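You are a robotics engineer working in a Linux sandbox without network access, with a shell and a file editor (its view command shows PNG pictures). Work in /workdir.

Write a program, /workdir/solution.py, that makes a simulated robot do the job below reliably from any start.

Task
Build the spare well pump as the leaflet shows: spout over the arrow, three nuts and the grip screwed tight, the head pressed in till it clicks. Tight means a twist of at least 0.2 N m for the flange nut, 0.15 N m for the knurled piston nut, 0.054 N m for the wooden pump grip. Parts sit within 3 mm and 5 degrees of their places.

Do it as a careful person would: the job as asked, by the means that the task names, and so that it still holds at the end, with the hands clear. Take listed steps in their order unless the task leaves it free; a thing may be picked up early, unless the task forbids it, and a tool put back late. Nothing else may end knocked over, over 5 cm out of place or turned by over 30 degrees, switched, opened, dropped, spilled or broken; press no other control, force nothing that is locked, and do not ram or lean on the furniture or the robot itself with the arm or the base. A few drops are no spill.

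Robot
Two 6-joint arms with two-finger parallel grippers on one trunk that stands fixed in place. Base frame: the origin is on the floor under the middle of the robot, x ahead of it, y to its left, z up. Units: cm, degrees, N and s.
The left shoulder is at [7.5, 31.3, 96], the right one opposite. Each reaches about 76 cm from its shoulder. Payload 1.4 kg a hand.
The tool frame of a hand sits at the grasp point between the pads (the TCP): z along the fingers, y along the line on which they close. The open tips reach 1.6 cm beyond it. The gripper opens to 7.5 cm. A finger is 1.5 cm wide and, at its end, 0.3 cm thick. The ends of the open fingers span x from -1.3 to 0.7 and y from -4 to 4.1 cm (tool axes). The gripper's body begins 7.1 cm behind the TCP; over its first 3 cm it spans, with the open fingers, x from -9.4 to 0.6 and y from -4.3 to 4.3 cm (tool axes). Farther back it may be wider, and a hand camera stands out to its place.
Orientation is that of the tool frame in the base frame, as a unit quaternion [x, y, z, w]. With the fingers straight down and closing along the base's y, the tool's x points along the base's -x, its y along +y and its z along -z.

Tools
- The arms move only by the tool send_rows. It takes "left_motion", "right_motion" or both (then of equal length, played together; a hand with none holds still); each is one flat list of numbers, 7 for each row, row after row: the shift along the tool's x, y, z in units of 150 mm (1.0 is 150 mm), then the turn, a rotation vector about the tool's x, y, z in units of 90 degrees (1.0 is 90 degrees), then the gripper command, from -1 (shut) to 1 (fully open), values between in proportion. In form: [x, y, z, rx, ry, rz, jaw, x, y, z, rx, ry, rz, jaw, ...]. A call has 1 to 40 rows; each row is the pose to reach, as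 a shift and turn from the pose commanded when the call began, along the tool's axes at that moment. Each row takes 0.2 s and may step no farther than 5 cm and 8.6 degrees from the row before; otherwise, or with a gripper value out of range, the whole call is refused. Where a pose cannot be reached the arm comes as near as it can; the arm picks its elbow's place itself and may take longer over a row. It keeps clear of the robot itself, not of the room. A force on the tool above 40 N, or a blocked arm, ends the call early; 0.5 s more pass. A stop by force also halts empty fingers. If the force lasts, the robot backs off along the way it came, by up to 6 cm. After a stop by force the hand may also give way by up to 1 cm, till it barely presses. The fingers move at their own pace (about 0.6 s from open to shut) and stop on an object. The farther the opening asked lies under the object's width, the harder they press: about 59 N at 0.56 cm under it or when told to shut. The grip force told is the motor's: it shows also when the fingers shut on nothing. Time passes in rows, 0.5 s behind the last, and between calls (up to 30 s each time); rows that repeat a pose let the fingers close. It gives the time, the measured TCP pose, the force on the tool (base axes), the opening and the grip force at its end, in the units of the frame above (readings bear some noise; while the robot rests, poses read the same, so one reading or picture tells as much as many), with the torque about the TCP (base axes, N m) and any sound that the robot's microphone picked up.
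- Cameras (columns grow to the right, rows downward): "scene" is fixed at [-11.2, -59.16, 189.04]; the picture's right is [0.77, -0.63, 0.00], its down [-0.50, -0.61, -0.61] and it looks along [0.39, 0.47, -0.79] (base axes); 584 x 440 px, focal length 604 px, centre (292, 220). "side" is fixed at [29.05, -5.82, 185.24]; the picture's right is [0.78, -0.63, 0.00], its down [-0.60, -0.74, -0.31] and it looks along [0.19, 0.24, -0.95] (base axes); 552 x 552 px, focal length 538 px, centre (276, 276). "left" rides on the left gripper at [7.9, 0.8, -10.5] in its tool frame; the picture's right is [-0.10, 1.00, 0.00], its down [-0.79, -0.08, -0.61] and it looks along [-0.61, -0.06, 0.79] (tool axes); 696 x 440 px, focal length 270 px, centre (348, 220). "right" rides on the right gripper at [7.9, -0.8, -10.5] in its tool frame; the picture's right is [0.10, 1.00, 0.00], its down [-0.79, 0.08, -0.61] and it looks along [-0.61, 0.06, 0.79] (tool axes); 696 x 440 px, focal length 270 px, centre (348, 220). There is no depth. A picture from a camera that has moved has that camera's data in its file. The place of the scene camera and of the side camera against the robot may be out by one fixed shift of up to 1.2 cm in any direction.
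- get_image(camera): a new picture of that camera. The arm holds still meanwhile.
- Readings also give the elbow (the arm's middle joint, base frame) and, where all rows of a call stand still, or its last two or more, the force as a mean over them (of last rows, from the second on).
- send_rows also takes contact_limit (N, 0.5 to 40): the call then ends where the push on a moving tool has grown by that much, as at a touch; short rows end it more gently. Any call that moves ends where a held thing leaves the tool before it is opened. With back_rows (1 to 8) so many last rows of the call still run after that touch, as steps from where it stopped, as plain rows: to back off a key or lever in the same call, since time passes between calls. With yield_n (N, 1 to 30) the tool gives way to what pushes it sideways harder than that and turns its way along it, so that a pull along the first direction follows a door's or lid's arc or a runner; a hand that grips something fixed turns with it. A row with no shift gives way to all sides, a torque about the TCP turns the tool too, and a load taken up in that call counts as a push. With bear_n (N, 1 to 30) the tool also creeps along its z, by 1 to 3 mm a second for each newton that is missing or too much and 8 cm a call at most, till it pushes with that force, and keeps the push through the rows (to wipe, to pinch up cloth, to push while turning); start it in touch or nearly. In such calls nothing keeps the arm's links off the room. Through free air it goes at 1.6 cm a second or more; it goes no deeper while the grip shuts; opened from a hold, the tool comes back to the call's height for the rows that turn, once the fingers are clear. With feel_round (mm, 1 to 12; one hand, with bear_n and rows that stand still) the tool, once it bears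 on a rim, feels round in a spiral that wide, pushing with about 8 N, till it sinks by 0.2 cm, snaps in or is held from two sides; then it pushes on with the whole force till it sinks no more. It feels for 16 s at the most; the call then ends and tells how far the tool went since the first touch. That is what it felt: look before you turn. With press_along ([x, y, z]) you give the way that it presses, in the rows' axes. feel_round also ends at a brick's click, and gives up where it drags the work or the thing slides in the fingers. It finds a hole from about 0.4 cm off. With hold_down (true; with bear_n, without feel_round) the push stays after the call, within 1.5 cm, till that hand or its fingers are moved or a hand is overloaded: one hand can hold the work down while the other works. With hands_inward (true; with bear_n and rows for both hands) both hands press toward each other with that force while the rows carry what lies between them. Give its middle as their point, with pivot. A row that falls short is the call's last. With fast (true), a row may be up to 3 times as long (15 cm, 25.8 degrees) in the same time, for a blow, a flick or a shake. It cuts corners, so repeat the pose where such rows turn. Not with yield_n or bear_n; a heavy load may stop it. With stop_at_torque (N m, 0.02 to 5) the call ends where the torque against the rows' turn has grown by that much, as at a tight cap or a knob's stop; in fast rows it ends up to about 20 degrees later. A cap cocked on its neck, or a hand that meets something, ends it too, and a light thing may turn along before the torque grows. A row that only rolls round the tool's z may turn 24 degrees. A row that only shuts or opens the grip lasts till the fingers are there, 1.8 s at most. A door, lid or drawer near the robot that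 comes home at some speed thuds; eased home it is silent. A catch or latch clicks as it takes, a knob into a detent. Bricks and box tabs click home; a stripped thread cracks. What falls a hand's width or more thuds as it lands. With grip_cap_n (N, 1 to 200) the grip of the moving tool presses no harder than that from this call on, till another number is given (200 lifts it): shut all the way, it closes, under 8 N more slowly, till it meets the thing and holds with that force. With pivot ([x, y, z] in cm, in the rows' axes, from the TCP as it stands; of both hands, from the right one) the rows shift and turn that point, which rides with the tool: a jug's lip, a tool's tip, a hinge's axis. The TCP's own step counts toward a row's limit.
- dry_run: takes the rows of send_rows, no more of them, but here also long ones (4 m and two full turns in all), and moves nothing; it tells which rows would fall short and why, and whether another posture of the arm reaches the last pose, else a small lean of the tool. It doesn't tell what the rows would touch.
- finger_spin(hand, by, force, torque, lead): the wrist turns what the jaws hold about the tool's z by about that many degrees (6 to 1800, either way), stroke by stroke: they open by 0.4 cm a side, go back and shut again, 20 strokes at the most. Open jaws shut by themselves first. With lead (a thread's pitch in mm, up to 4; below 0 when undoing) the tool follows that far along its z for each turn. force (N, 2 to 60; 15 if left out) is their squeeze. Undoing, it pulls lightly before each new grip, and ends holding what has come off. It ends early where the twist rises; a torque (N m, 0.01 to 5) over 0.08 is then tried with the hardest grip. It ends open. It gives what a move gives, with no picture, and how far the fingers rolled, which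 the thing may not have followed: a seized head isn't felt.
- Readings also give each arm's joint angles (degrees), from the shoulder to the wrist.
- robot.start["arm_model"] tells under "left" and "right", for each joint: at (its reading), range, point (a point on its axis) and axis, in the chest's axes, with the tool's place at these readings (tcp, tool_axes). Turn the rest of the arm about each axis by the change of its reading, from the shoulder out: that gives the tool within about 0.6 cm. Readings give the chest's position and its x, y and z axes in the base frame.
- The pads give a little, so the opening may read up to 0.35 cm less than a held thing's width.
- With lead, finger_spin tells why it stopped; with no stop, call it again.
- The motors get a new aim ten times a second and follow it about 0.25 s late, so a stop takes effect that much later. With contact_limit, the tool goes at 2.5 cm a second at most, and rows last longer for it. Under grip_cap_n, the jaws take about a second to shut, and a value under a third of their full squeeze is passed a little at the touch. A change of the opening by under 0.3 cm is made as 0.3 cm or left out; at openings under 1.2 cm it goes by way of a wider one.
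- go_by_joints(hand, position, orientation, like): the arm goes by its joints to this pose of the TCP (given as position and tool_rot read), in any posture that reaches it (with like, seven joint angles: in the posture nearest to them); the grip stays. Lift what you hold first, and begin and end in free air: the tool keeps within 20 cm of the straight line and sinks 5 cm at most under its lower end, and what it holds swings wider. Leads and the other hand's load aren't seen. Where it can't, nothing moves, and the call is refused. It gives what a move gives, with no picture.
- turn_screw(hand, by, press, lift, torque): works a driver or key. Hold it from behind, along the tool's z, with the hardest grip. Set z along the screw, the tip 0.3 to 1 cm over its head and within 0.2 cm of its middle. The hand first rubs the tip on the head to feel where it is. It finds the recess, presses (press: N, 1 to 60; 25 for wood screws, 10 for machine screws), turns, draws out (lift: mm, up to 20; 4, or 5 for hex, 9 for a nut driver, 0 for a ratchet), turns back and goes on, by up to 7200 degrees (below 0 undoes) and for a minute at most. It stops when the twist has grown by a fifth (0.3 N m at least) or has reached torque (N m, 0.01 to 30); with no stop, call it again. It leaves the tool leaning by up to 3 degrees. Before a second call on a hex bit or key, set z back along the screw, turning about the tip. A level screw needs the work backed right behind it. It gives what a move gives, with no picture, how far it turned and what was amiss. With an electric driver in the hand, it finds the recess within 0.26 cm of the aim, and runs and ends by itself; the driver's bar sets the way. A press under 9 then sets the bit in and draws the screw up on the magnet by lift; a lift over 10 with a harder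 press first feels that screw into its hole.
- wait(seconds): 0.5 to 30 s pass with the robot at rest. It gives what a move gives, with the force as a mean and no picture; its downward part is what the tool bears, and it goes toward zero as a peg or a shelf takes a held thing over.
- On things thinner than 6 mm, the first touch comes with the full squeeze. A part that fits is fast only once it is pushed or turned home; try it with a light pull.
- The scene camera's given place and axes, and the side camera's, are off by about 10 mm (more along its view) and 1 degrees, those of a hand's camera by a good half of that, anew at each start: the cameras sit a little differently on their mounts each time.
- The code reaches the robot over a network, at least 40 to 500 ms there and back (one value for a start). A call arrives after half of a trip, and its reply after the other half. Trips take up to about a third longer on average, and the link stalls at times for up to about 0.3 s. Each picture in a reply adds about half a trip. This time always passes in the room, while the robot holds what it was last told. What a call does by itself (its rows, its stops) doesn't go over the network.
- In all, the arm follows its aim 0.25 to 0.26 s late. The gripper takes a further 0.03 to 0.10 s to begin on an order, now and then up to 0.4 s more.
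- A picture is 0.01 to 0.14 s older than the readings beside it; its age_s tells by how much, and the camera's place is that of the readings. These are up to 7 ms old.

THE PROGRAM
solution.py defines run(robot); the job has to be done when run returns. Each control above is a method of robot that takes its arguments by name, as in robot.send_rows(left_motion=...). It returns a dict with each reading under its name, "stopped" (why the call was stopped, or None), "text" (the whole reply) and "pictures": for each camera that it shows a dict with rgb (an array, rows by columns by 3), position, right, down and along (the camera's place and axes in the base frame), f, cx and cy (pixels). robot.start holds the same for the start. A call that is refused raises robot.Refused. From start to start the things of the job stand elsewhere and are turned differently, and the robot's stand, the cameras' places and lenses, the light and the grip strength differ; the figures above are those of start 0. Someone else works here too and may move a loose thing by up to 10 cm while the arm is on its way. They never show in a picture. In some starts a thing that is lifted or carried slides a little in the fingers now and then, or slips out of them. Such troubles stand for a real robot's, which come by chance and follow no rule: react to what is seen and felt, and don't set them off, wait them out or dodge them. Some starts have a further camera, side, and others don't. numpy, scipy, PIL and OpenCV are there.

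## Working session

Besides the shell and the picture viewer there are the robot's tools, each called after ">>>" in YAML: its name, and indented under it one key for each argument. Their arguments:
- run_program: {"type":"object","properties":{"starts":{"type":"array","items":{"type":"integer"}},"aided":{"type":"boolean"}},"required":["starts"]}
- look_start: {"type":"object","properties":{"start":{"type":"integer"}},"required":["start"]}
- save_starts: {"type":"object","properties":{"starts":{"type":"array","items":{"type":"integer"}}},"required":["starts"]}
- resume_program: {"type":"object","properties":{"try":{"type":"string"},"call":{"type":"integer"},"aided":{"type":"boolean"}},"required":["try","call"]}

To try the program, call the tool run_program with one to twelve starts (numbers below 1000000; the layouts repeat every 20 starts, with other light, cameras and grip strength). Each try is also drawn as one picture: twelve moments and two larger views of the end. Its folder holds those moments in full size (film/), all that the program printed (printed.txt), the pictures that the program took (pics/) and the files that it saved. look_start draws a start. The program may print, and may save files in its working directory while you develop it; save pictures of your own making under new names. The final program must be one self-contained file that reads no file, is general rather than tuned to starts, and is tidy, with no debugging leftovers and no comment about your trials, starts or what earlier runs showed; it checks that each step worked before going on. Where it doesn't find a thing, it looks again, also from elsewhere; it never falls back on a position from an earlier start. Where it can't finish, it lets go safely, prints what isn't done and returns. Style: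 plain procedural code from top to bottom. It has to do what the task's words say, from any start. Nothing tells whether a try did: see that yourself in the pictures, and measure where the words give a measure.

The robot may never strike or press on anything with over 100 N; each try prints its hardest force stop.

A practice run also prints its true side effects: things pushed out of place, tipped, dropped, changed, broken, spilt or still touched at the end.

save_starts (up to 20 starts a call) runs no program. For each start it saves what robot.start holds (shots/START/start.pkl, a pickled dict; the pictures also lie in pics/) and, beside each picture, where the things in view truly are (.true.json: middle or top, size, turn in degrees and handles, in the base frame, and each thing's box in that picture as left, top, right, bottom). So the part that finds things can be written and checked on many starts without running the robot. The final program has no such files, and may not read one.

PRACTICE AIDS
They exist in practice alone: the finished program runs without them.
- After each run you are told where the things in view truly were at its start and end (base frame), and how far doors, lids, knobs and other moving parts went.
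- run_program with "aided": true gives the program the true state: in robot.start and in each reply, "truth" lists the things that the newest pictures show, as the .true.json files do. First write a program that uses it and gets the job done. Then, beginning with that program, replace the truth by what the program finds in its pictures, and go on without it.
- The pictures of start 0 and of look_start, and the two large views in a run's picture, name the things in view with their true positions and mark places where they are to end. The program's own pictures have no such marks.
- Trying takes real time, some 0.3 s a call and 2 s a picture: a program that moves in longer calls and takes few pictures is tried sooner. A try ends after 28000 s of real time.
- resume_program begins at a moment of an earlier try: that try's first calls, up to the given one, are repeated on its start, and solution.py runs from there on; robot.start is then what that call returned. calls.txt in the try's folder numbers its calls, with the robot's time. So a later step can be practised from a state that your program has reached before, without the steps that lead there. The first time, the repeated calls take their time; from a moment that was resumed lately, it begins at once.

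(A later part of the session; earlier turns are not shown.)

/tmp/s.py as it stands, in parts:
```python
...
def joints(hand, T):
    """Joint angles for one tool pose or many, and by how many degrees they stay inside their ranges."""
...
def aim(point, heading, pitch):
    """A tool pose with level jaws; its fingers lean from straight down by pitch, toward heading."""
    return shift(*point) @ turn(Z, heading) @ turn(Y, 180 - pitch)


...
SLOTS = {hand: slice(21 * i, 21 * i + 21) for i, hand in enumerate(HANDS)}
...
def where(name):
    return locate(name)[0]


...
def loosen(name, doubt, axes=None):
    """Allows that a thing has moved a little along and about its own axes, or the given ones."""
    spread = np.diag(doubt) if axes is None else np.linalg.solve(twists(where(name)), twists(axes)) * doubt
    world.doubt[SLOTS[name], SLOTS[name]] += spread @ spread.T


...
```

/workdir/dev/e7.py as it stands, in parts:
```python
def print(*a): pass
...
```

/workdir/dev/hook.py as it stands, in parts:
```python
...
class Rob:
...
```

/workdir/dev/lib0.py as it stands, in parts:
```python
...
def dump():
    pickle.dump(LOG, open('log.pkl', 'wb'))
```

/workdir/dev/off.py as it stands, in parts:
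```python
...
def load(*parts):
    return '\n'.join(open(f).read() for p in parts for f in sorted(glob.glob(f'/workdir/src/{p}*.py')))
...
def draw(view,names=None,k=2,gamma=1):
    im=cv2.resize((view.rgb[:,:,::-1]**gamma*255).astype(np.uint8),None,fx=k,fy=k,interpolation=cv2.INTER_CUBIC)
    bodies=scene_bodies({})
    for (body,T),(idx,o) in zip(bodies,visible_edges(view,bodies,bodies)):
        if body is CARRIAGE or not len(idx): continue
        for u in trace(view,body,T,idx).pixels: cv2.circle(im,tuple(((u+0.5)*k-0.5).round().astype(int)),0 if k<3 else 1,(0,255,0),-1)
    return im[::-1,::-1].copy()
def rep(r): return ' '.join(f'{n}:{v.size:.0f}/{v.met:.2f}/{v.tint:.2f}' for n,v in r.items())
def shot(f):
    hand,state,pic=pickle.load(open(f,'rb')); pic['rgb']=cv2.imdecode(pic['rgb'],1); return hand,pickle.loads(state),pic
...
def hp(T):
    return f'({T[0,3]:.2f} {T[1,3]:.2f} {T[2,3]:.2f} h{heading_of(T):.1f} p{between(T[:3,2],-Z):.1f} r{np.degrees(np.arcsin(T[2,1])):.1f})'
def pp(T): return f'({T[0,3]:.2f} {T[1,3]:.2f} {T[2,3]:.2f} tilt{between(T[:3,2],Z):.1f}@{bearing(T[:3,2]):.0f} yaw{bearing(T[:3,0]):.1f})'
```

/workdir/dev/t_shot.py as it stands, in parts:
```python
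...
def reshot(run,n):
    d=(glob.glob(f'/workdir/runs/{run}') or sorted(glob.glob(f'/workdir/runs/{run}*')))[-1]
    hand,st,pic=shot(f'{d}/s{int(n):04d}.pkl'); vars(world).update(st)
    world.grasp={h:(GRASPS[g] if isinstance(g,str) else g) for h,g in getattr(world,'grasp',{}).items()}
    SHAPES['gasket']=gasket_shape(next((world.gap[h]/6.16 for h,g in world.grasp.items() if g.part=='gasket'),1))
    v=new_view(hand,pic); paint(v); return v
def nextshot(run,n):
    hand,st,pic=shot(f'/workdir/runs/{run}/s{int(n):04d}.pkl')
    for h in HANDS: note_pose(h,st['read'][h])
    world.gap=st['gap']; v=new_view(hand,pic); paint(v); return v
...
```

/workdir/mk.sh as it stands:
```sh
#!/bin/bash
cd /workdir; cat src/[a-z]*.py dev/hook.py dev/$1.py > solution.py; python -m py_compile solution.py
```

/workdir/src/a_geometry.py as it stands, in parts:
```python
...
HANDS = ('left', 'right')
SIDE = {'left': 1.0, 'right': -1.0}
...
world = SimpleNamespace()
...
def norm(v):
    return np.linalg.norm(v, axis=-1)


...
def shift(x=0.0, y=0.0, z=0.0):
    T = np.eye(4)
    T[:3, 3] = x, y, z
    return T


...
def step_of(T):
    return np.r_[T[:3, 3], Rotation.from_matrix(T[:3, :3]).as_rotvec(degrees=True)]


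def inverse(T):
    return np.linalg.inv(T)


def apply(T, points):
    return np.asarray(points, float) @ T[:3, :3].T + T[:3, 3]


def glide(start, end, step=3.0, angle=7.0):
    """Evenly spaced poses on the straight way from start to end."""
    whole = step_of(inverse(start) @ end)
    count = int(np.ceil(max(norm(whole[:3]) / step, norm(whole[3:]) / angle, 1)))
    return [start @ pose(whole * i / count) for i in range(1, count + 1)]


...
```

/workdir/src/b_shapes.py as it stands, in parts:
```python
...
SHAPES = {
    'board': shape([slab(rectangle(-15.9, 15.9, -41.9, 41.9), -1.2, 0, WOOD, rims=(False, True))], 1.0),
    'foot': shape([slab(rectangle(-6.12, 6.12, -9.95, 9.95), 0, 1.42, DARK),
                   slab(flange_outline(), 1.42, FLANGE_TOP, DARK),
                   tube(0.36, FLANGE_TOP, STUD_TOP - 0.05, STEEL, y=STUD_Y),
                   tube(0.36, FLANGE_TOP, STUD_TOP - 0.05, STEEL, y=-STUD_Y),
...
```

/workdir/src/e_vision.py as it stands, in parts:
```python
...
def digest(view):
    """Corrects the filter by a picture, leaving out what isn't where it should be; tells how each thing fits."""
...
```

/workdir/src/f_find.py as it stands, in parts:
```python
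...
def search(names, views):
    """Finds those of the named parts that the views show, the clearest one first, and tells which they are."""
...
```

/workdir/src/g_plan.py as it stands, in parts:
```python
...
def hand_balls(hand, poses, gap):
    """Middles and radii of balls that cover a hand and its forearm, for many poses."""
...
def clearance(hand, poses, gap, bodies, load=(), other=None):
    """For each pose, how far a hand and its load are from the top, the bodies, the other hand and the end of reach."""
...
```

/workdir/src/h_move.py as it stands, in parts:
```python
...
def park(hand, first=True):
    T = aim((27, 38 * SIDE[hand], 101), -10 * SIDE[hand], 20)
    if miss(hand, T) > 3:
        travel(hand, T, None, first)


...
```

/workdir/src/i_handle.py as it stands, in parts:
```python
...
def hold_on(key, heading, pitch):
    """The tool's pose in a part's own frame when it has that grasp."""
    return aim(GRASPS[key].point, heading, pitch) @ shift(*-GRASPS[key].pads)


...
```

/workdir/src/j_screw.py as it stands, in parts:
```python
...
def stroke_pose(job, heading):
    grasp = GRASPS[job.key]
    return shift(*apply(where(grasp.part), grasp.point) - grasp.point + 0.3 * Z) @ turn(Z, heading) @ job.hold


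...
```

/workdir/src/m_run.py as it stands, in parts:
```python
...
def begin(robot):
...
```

```bash
cd /workdir && grep -E "^#(39[6-9]|40[0-9]|41[0-9]|42[0-5]|432|446|46[07]|474) look" runs/049_start15/log.txt | sed -e 's/  */ /g' | cut -c1-150; cd dev; cat > t_err.py <<'E'
exec(open('/workdir/dev/t_shot.py').read().split("if __name__")[0])
for n in sys.argv[2:]:
    hand,st,pic=shot(f'/workdir/runs/{sys.argv[1]}/s{int(n):04d}.pkl'); vars(world).update(st)
    sd=np.sqrt(np.diag(world.doubt))
    print(n,hand,'foot',pp(where('foot')),sd[SLOTS['foot']]); 
    for h in HANDS: print('    ',h,world.errors[h][:6],world.errors[h][6:12],world.errors[h][18:],sd[SLOTS[h]][18:])
E
python t_err.py 049_start15 386 415 425 474 573 599
```

```text
#397 look l dT[ 0.07 0. -0.02 0.05 0.11 0.14] head:67/97 foot:1100/81 barr:1036/96 nut1:244/100 nut2:205/96 left:282/100 |
#398 look r dT[-0.08 0.01 0.03 -0.07 -0.09 -0.14] foot:940/85 grip:378/100 barr:424/85 nut2:229/89 righ:224/95 |
#400 look l dT[-0. -0. 0. 0.01 0. 0. ] head:62/99 foot:1158/83 barr:1038/94 nut1:244/100 nut2:205/94 left:282/100 |
#401 look r dT[ 0.02 -0.1 -0.04 0.21 0.46 0.05] foot:957/90 grip:399/100 barr:456/89 nut2:219/86 righ:224/98 |
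#403 look l dT[ 0.01 -0.01 -0. 0.02 0.03 -0. ] foot:1145/81 barr:1028/94 nut1:243/93 nut2:211/98 left:282/100 |
#404 look r dT[ 0. -0.02 -0.01 -0.02 -0.01 -0.01] foot:971/91 grip:403/100 barr:460/88 nut2:230/90 righ:224/98 |
#406 look l dT[-0.01 -0.01 -0. 0.01 -0.02 -0.01] head:60/77 foot:1264/89 barr:1058/85 nut1:242/82 nut2:209/98 left:282/98 |
#407 look r dT[ 0. -0.01 0. -0.02 0.02 -0.01] foot:915/80 grip:387/94 barr:421/86 nut2:228/90 righ:224/96 |
#409 look l dT[ 0.01 0.01 -0. -0.03 0.02 0.01] foot:1261/82 barr:991/95 nut1:255/99 nut2:214/93 left:282/100 |
#410 look r dT[-0.01 0.01 0. -0.04 -0.02 -0. ] foot:931/86 grip:419/98 barr:455/85 nut2:227/99 righ:224/98 |
#412 look l dT[ 0. -0.01 -0. 0.01 0. 0.01] head:64/81 foot:1234/82 barr:1005/93 nut1:243/94 nut2:213/98 left:282/100 |
#413 look r dT[-0. -0.01 -0. 0. -0.02 -0.04] foot:940/89 grip:409/100 barr:464/88 nut2:227/85 righ:224/96 |
#415 look l dT[ 0.03 -0. -0.01 0.02 0.05 0.06] head:64/97 foot:1348/83 barr:960/93 nut1:242/96 nut2:209/93 left:282/100 |
#416 look r dT[-0. 0.02 0.01 -0.06 -0.01 0.01] foot:900/88 grip:418/100 barr:439/81 nut2:228/95 righ:224/100 |
#418 look l dT[-0.01 -0.01 0. 0.02 -0.03 -0.02] head:64/91 foot:1350/84 barr:974/93 nut1:241/98 nut2:207/95 left:282/100 |
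#419 look r dT[-0. -0.01 -0. 0.02 -0. 0.01] foot:903/91 grip:426/100 barr:440/88 nut2:217/94 righ:224/96 |
#421 look l dT[-0.01 -0.01 -0. 0.01 -0.02 0. ] foot:1408/87 barr:1019/93 nut1:233/98 nut2:207/100 left:282/100 |
#422 look r dT[-0.01 0.02 0.01 -0.05 -0.02 -0.03] foot:869/80 grip:448/90 barr:437/83 nut2:209/96 righ:224/98 |
#424 look l dT[ 0.3 0.46 -0.63 -0.68 -0.23 -0.34] foot:1442/87 barr:969/90 nut1:191/97 nut2:153/83 left:282/100 head:69/58/t0! |
#425 look r dT[-0.06 0.43 0.29 -1.44 -0.74 -1.85] foot:782/82 barr:400/83 nut2:208/94 righ:228/98 grip:414/61/t22! |
#432 look l dT[ 0.31 0.41 -0.54 -0.77 -0.38 -0.1 ] foot:1519/85 barr:933/95 nut1:190/98 nut2:158/83 left:282/100 head:66/52/t0! |
#446 look l dT[ 0.26 0.53 -0.47 -0.75 -0.28 -0.2 ] foot:1511/88 barr:948/92 nut1:197/96 nut2:145/84 left:282/100 head:67/48/t0! |
#460 look l dT[ 0.27 0.36 -0.49 -0.78 -0.29 -0.2 ] foot:1458/91 barr:942/90 nut1:198/93 nut2:137/75 left:282/100 head:62/51/t0! |
#467 look l dT[ 0.28 0.37 -0.5 -0.65 -0.25 -0.09] foot:1440/89 barr:949/93 nut1:196/95 nut2:144/86 left:282/100 head:65/53/t0! |
#474 look l dT[ 0.25 0.55 -0.41 -1.18 -0.29 -0.43] foot:1472/93 barr:958/93 nut1:198/98 nut2:165/89 left:282/98 head:63/58/t0! |
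386 left foot (52.43 5.67 73.28 tilt0.2@-15 yaw-177.3) [0.06 0.06 0.01 0.02 0.02 0.14]
     left [ 0.09 -0.09  0.14 -1.03  0.32 -2.11] [ 0.01 -0.02 -0.    0.03 -0.01 -0.06] [-0.05  0.08  0.55] [0.08 0.12 0.02]
     right [ 0.06  0.15 -0.65  1.57  0.13 -1.04] [-0.05 -0.01 -0.02  0.15  0.02  0.28] [0.88 0.08 0.35] [0.11 0.12 0.03]
415 left foot (52.42 5.66 73.29 tilt0.2@-15 yaw-177.3) [0.06 0.06 0.01 0.02 0.02 0.14]
     left [ 0.09 -0.07  0.16 -1.02  0.32 -2.11] [ 0.03  0.01  0.04  0.09 -0.02 -0.12] [-0.06  0.08  0.56] [0.08 0.12 0.02]
     right [ 0.06  0.14 -0.63  1.55  0.13 -1.02] [-0.04 -0.04 -0.47  0.91 -0.32  0.52] [0.88 0.07 0.36] [0.11 0.12 0.03]
425 right foot (52.42 5.66 73.29 tilt0.2@-16 yaw-177.3) [0.06 0.06 0.01 0.02 0.02 0.14]
     left [ 0.09 -0.07  0.17 -1.02  0.32 -2.11] [-0.16 -0.64  2.1  -1.36  0.83  0.24] [-0.07  0.08  0.56] [0.08 0.12 0.02]
     right [ 0.06  0.14 -0.62  1.55  0.14 -1.01] [-0.03 -0.03 -0.47  0.9  -0.24  0.52] [0.88 0.07 0.36] [0.11 0.12 0.03]
474 left foot (52.41 5.65 73.29 tilt0.2@-14 yaw-177.3) [0.06 0.06 0.01 0.02 0.02 0.14]
     left [ 0.07 -0.09  0.31 -1.05  0.33 -2.1 ] [-0.05 -0.11  0.41 -0.32  0.23  0.04] [-0.07  0.09  0.57] [0.08 0.12 0.02]
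     right [ 0.06  0.14 -0.62  1.55  0.14 -1.  ] [ 0.22  0.28 -0.38  0.53  1.15  2.24] [0.87 0.06 0.37] [0.11 0.12 0.03]
573 right foot (52.41 5.66 73.29 tilt0.2@-10 yaw-177.3) [0.06 0.06 0.01 0.02 0.02 0.14]
     left [ 0.06 -0.1   0.33 -1.05  0.33 -2.1 ] [-0.1  -0.38  1.57 -1.2   1.25  0.43] [-0.07  0.1   0.56] [0.08 0.12 0.02]
     right [ 0.07  0.14 -0.61  1.55  0.13 -0.97] [ 0.01  0.    0.   -0.04  0.01  0.06] [0.86 0.08 0.37] [0.11 0.12 0.03]Traceback (most recent call last):
  File "/workdir/dev/t_err.py", line 3, in <module>
    hand,st,pic=shot(f'/workdir/runs/{sys.argv[1]}/s{int(n):04d}.pkl'); vars(world).update(st)
                ~~~~^^^^^^^^^^^^^^^^^^^^^^^^^^^^^^^^^^^^^^^^^^^^^^^^^^
  File "<string>", line 28, in shot
FileNotFoundError: [Errno 2] No such file or directory: '/workdir/runs/049_start15/s0599.pkl'
```

```bash
cd /workdir && cat > dev/x7.py <<'E'
def run(robot):
    begin(Rob(robot)); rng=np.random.default_rng(0); out=[]
    for hand in HANDS:
        park(hand)
    for hand in HANDS:
      s=SIDE[hand]; back=inverse(world.sent[hand]); n=0
      while n<220:
        T=aim((rng.uniform(16,34),s*rng.uniform(-22,22),rng.uniform(74,102)),s*rng.uniform(-80,30),rng.uniform(5,90))
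        S=shift(x=14)@T
        path=glide(S,T,1.0)
        if joints(hand,np.array([S]+path))[1].min()<2: continue
        rows=[float(v) for P in [S]+path for v in (*step_of(back@P)/(15,15,15,90,90,90),1)]
        try: r=robot.dry_run(**{hand+'_motion':rows})
        except robot.Refused as e: print(e); continue
        n+=1; out.append((hand,[S]+path,r['text']))
    pickle.dump(out,open('body.pkl','wb'))
    for o in out[:6]: print(o[2][:400])
E
./mk.sh x7
```

```text
(no output)
```

>>> run_program:
  starts: [1]

```text
start 1: the program ran to its end; ended at 49 s after 442 calls; force stops 0; side effects: none; picture: runs/050_start1/film.png
truly, at the start (base frame, cm): pump foot middle [53.6, 2.0, 76.4], turned -90.0 degrees; rubber gasket middle [37.0, 31.0, 74.1], turned -90.0 degrees; brass poppet middle [46.6, 19.7, 74.8], turned -60.0 degrees; pump barrel middle [50.4, 31.0, 79.4], turned -90.0 degrees; pump piston middle [43.6, -35.5, 81.4], turned 82.0 degrees; leather seal middle [61.3, -24.3, 73.9], turned -168.0 degrees; flange nut middle [43.6, 12.4, 74.0], turned -70.0 degrees; flange nut middle [36.2, 2.9, 74.0], turned 74.0 degrees; knurled piston nut middle [41.3, -11.0, 74.5], turned 5.0 degrees; pump head middle [51.0, -32.0, 74.6], turned -90.0 degrees; wooden pump grip middle [38.0, -30.0, 75.1], turned -90.0 degrees; pump board middle [47.0, 2.0, 73.2], turned -90.0 degrees
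truly, at the end (base frame, cm): pump foot middle [53.6, 2.0, 76.4], turned -90.0 degrees; rubber gasket middle [37.0, 31.0, 74.1], turned -90.0 degrees; brass poppet middle [46.6, 19.7, 74.8], turned -60.0 degrees; pump barrel middle [50.4, 31.0, 79.4], turned -90.0 degrees; pump piston middle [43.6, -35.5, 81.4], turned 82.0 degrees; leather seal middle [61.3, -24.3, 73.9], turned -168.0 degrees; flange nut middle [43.6, 12.4, 74.0], turned -70.0 degrees; flange nut middle [36.2, 2.9, 74.0], turned 74.0 degrees; knurled piston nut middle [41.3, -11.0, 74.5], turned 5.0 degrees; pump head middle [51.0, -32.0, 74.6], turned -90.0 degrees; wooden pump grip middle [38.0, -30.0, 75.1], turned -90.0 degrees
left hand would fall short: row 15 (row 15: the arm would meet the robot's body; short by 0.9 cm and 0.0 degrees; no clear posture reaches the last pose from here; it does with the tool turned by [-1.0, 4.0, -14.0] degrees about the base axes)
every row is in reach
every row is in reach
left hand would fall short: row 14, 15 (row 14: the arm would meet the robot's body; short by 0.6 cm and 0.0 degrees; no clear posture reaches the last pose from here; it does with the tool turned by [-4.0, 11.0, -9.0] degrees about the base axes)
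left hand would fall short: row 13, 14, 15, 16 (row 13: the arm would meet the robot's body; short by 1.1 cm and 0.0 degrees; no clear posture reaches the last pose from here)
every row is in reach
```

```bash
cd /workdir/dev && cat > t_body.py <<'E'
exec(open('/workdir/dev/off.py').read())
import re
from collections import Counter
D=pickle.load(open('/workdir/runs/050_start1/body.pkl','rb'))
world.gap={'left':7.5,'right':7.5}
good=[];bad=[];why=Counter()
for hand,path,text in D:
    m=re.search(r'\(row (\d+): ([^;]*);',text)
    if not m: good+=[(hand,path[-1]),(hand,path[len(path)//2])]; continue
    why[m.group(2)]+=1; k=int(m.group(1))-1
    if k>=1: good.append((hand,path[k-1]))
    if 'body' in m.group(2) and k>=1: bad.append((hand,path[k]))
print(why,len(good),len(bad))
def balls(L):
    M=[]
    for h,T in L:
        m,r=hand_balls(h,T[None],7.5); m=m[0]*(1,SIDE[h],1); M.append(m[-18:])
    return np.array(M),r[-18:]
G,r=balls(good); B,_=balls(bad)
from scipy.optimize import differential_evolution
def free(p,M):
    x,y,z,rad=p[:4]
    d=np.stack([M[...,0]-x,np.abs(M[...,1])-y,M[...,2]-z],-1)
    return (norm(d.clip(0))+np.minimum(d.max(-1),0)-rad-r).min(1)
def loss(p): return (np.log1p(np.exp(-3*free(p,G))).sum()+np.log1p(np.exp(3*free(p,B))).sum())
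res=differential_evolution(loss,[(-5,20),(0,30),(80,140),(0,15)],seed=0,tol=1e-4); print(res.x,res.fun)
print('bad',np.sort(free(res.x,B))[::-1][:30]); print('good',np.sort(free(res.x,G))[:30])
from PIL import Image, ImageDraw
im=Image.new('RGB',(1200,600),'white'); d=ImageDraw.Draw(im)
for M,c in ((G,'green'),(B,'red')):
    for m in M:
        i=(m[:,0]-r).argmin() if 0 else (norm(m[:,:2]*(1,0.6))-r).argmin(); q=m[i]
        for ox,(u,v) in ((0,(q[1]*10+300,600-q[0]*15)),(600,(q[0]*15,600-(q[2]-70)*10))): d.ellipse((ox+u-2,v-2,ox+u+2,v+2),fill=c)
im.save('/workdir/v/a.png')
E
python t_body.py
```

```text
Counter({"the arm would meet the robot's body": 124, 'the arm would meet the other arm': 1}) 747 116
[16.47 28.05 85.9   0.  ] 334.2967431169765
bad [12.75 12.13  6.77  6.58  4.66  4.56  3.59  2.96  1.97  1.93  1.77  1.75  1.63  1.42  1.19  0.98  0.52  0.48  0.46  0.41  0.28  0.21  0.18  0.18  0.17  0.16  0.08  0.06  0.04
  0.04]
good [-2.84 -2.01 -1.98 -1.81 -1.8  -1.15 -1.13 -1.01 -0.79 -0.74 -0.69 -0.65 -0.55 -0.47 -0.4  -0.33 -0.32 -0.31 -0.29 -0.23 -0.23 -0.22 -0.22 -0.21 -0.14 -0.14 -0.11 -0.1   0.
  0.02]
```

View /workdir/v/a.png

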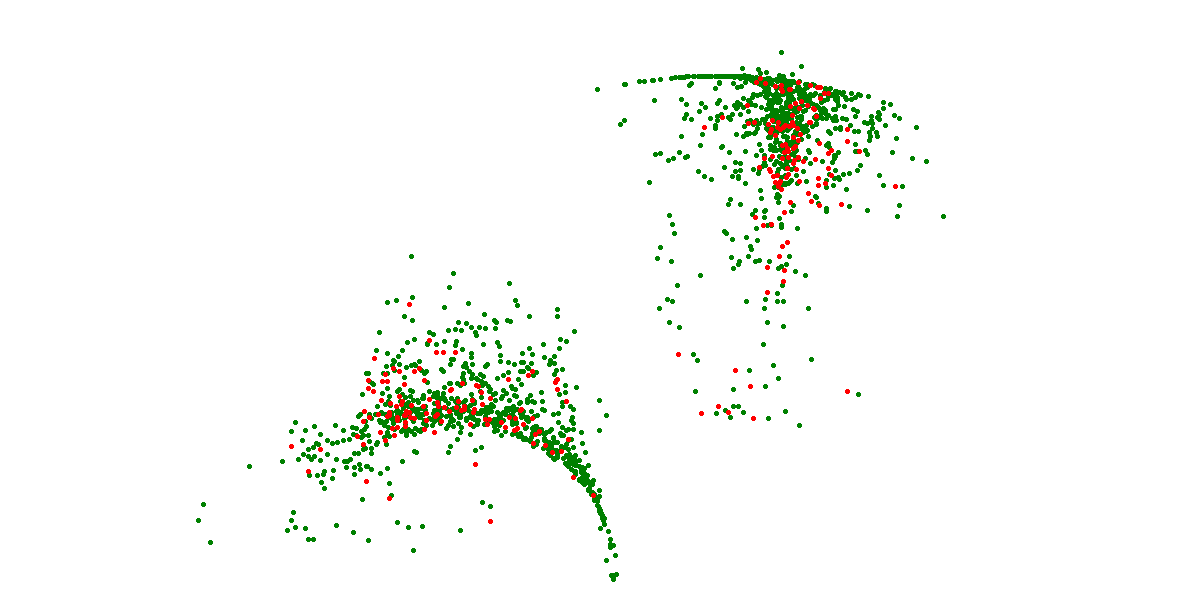

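```bash
cd /workdir/dev && cat >> t_body.py <<'E'
C=B[:,12]; CG=G[:,12]
print('camera of bad'); o=np.argsort(C[:,2]); print(np.c_[C[o],free(res.x,B)[o]][::2].round(0).astype(int).tolist())
def free2(p,M):
    x,y,z,rad,x2,y2,z2=p
    out=[]
    for (a,b,c) in ((x,y,z),(x2,y2,z2)):
        d=np.stack([M[...,0]-a,np.abs(M[...,1])-b,M[...,2]-c],-1); out.append((norm(d.clip(0))+np.minimum(d.max(-1),0)-r-rad*(np.arange(18)==12)).min(1))
    return np.minimum(*out)
def loss(p): return (np.log1p(np.exp(-3*free2(p,G))).sum()+np.log1p(np.exp(3*free2(p,B))).sum())
res=differential_evolution(loss,[(5,20),(0,40),(75,100),(0,5),(-5,20),(0,30),(90,140)],seed=0,tol=1e-4); print(res.x,res.fun)
print('bad',np.sort(free2(res.x,B))[::-1][:30]); print('good',np.sort(free2(res.x,G))[:30])
E
python t_body.py | tail -8
```

```text
good [-2.84 -2.01 -1.98 -1.81 -1.8  -1.15 -1.13 -1.01 -0.79 -0.74 -0.69 -0.65 -0.55 -0.47 -0.4  -0.33 -0.32 -0.31 -0.29 -0.23 -0.23 -0.22 -0.22 -0.21 -0.14 -0.14 -0.11 -0.1   0.
  0.02]
camera of bad
[[26, 3, 70, -1], [23, -8, 71, 0], [24, -7, 72, -1], [20, 1, 74, -1], [19, -1, 74, -1], [16, -8, 76, -2], [16, 1, 76, -2], [15, -11, 76, -3], [18, 5, 77, 0], [17, -1, 77, -1], [17, -3, 78, -1], [17, -4, 79, -1], [17, 1, 79, -1], [18, -5, 79, 0], [18, -14, 80, 0], [18, -13, 80, 0], [18, -6, 80, 0], [18, -13, 81, 0], [18, 4, 81, 0], [18, 6, 81, 0], [18, -1, 81, 0], [18, -4, 82, 0], [18, -11, 82, 0], [18, -4, 82, 0], [19, 16, 82, 1], [18, -2, 82, 0], [17, 21, 82, -1], [18, 13, 83, 0], [18, 13, 83, 0], [18, 8, 83, 0], [18, -11, 83, 0], [17, -9, 84, -1], [18, 2, 84, 0], [21, 12, 84, 2], [18, 5, 84, 0], [18, 17, 84, 0], [18, 6, 84, 0], [18, 5, 85, -1], [18, 6, 85, 0], [18, -2, 85, 0], [18, -13, 85, 0], [18, 3, 85, 0], [18, -9, 85, 0], [17, 17, 85, -1], [18, -2, 86, 0], [18, 12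, 86, 0], [17, -5, 86, -1], [18, -14, 86, 0], [17, -5, 87, -1], [17, 7, 87, 0], [17, 3, 87, 0], [7, 9, 89, 1], [12, 13, 89, 2], [16, 9, 89, 2], [10, 2, 91, 3], [16, 6, 92, 5], [5, 19, 95, 7], [10, 24, 100, 12]]
[ 16.48  34.3   85.76   0.    -0.38  26.92 125.46] 255.57411840728355
bad [4.81 4.7  3.1  2.73 2.66 2.55 2.48 2.12 2.04 1.9  1.85 1.66 1.63 1.42 1.33 0.97 0.64 0.55 0.48 0.41 0.3  0.28 0.21 0.18 0.17 0.16 0.08 0.06 0.04 0.04]
good [-2.84 -2.01 -1.99 -1.81 -1.8  -1.16 -1.13 -1.01 -0.98 -0.87 -0.81 -0.74 -0.65 -0.65 -0.51 -0.47 -0.4  -0.4  -0.32 -0.2  -0.17 -0.15 -0.12 -0.1  -0.08 -0.08 -0.07 -0.07 -0.05
 -0.02]
```

View /workdir/runs/049_start9/film.png

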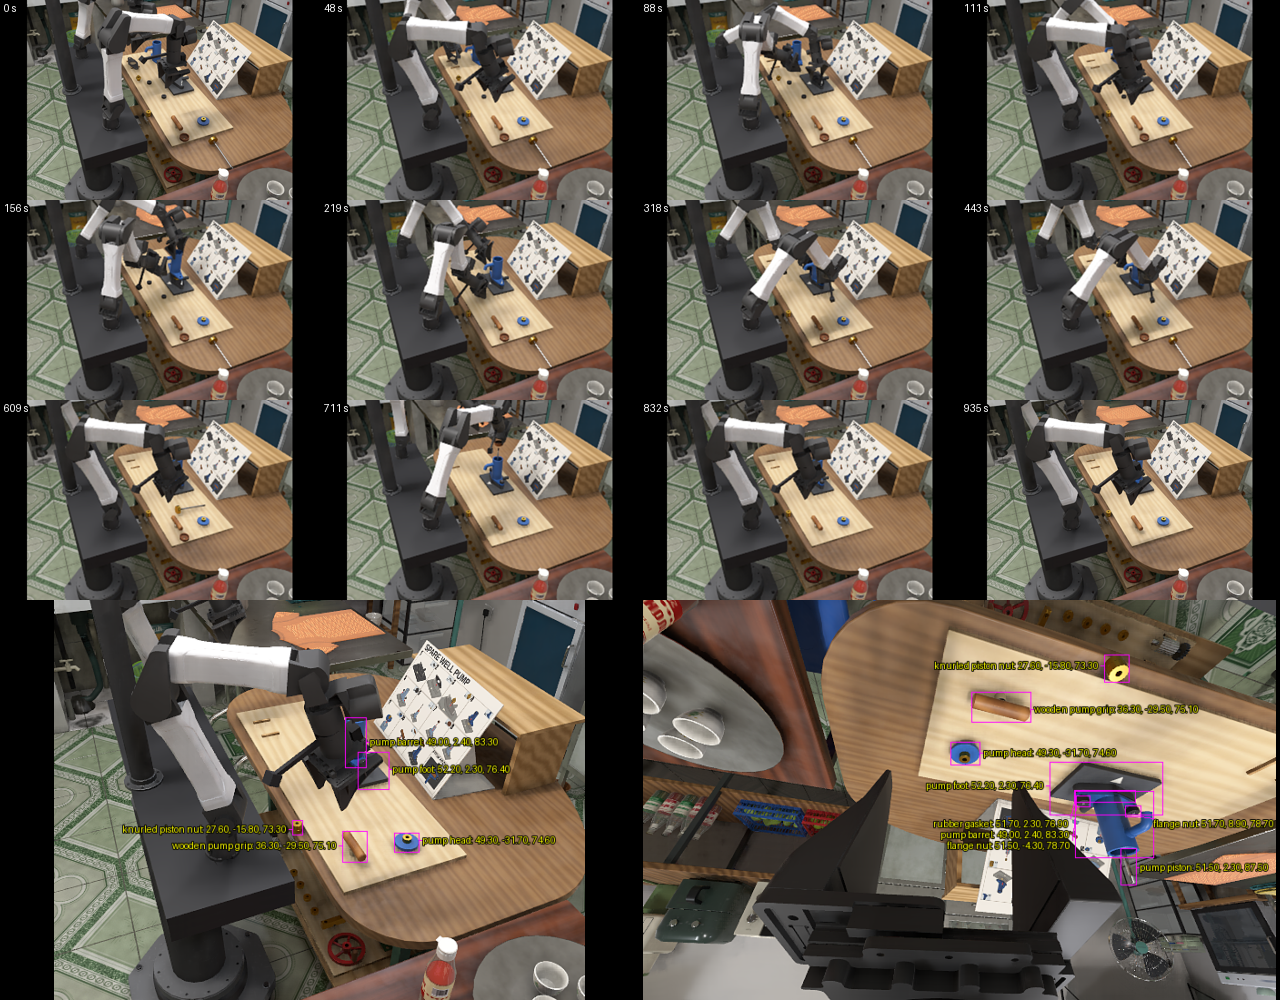

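```bash
cd /workdir/dev && cat > t_mv.py <<'E'
exec(open('/workdir/dev/t_shot.py').read().split("if __name__")[0])
v=reshot('049_start15',422); digest(v); a=draw(v,None,1)
for n,f in world.frames.items():
    if f.parent is None: f.T=shift(0.7,-0.45)@f.T; loosen(n,(0.1,0.1,0,0,0,0.5))
before={n:where(n) for n in ('foot','grip','head')}
for n in (424,425):
    v=nextshot('049_start15',n); print(rep(digest(v)))
for n in before: print(n,pp(before[n]),pp(where(n)))
print(hp(where('right')), apply(where('right'),(8.5,-0.8,-11.2)))
job=SimpleNamespace(key='nut2',hold=hold_on('nut2',0,65))
for h in range(50,95,5): 
    T=stroke_pose(job,h); print(h,apply(T,(8.5,-0.8,-11.2)),clearance('right',[T],4,[(SHAPES['grip'],shift(-.7,.45)@where('grip'))]))
cv2.imwrite('/workdir/v/a.png',np.hstack([a,draw(v,None,1)]))
E
python t_mv.py; ls ../runs/049_start15/film
```

```text
foot:1485/0.82/0.62 barrel:966/0.86/0.85 nut1:201/0.95/0.83 nut2:156/0.80/0.72 seal:53/0.80/0.83 left:282/1.00/0.93 head:56/0.53/0.33
foot:937/0.73/0.68 grip:424/0.85/0.33 barrel:344/0.81/0.66 nut2:197/0.66/0.71 knurl:44/0.60/0.65 right:213/0.98/0.78
foot (53.12 5.21 73.29 tilt0.2@-16 yaw-177.3) (53.10 5.15 73.29 tilt0.2@-16 yaw-177.8)
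grip (53.88 -15.21 73.19 tilt0.4@-71 yaw0.9) (53.99 -15.00 73.19 tilt0.4@-71 yaw0.7)
head (66.87 -17.15 73.15 tilt0.3@124 yaw-0.1) (66.87 -17.15 73.15 tilt0.2@124 yaw-0.1)
(52.47 -1.68 79.86 h75.1 p64.7 r-0.1) [ 49.71 -15.18  76.95]
50 [ 44.63 -13.12  76.92] [3.15]
55 [ 45.68 -13.84  76.92] [3.19]
60 [ 46.79 -14.47  76.92] [2.42]
65 [ 47.95 -14.99  76.92] [2.42]
70 [ 49.16 -15.41  76.92] [1.58]
75 [ 50.39 -15.73  76.92] [0.39]
80 [ 51.65 -15.94  76.92] [-0.76]
85 [ 52.92 -16.03  76.92] [-1.63]
90 [ 54.19 -16.02  76.92] [-1.37]
00_0s.png
01_46s.png
02_78s.png
03_117s.png
04_166s.png
05_232s.png
06_330s.png
07_458s.png
08_640s.png
09_748s.png
10_879s.png
11_1027s.png
```

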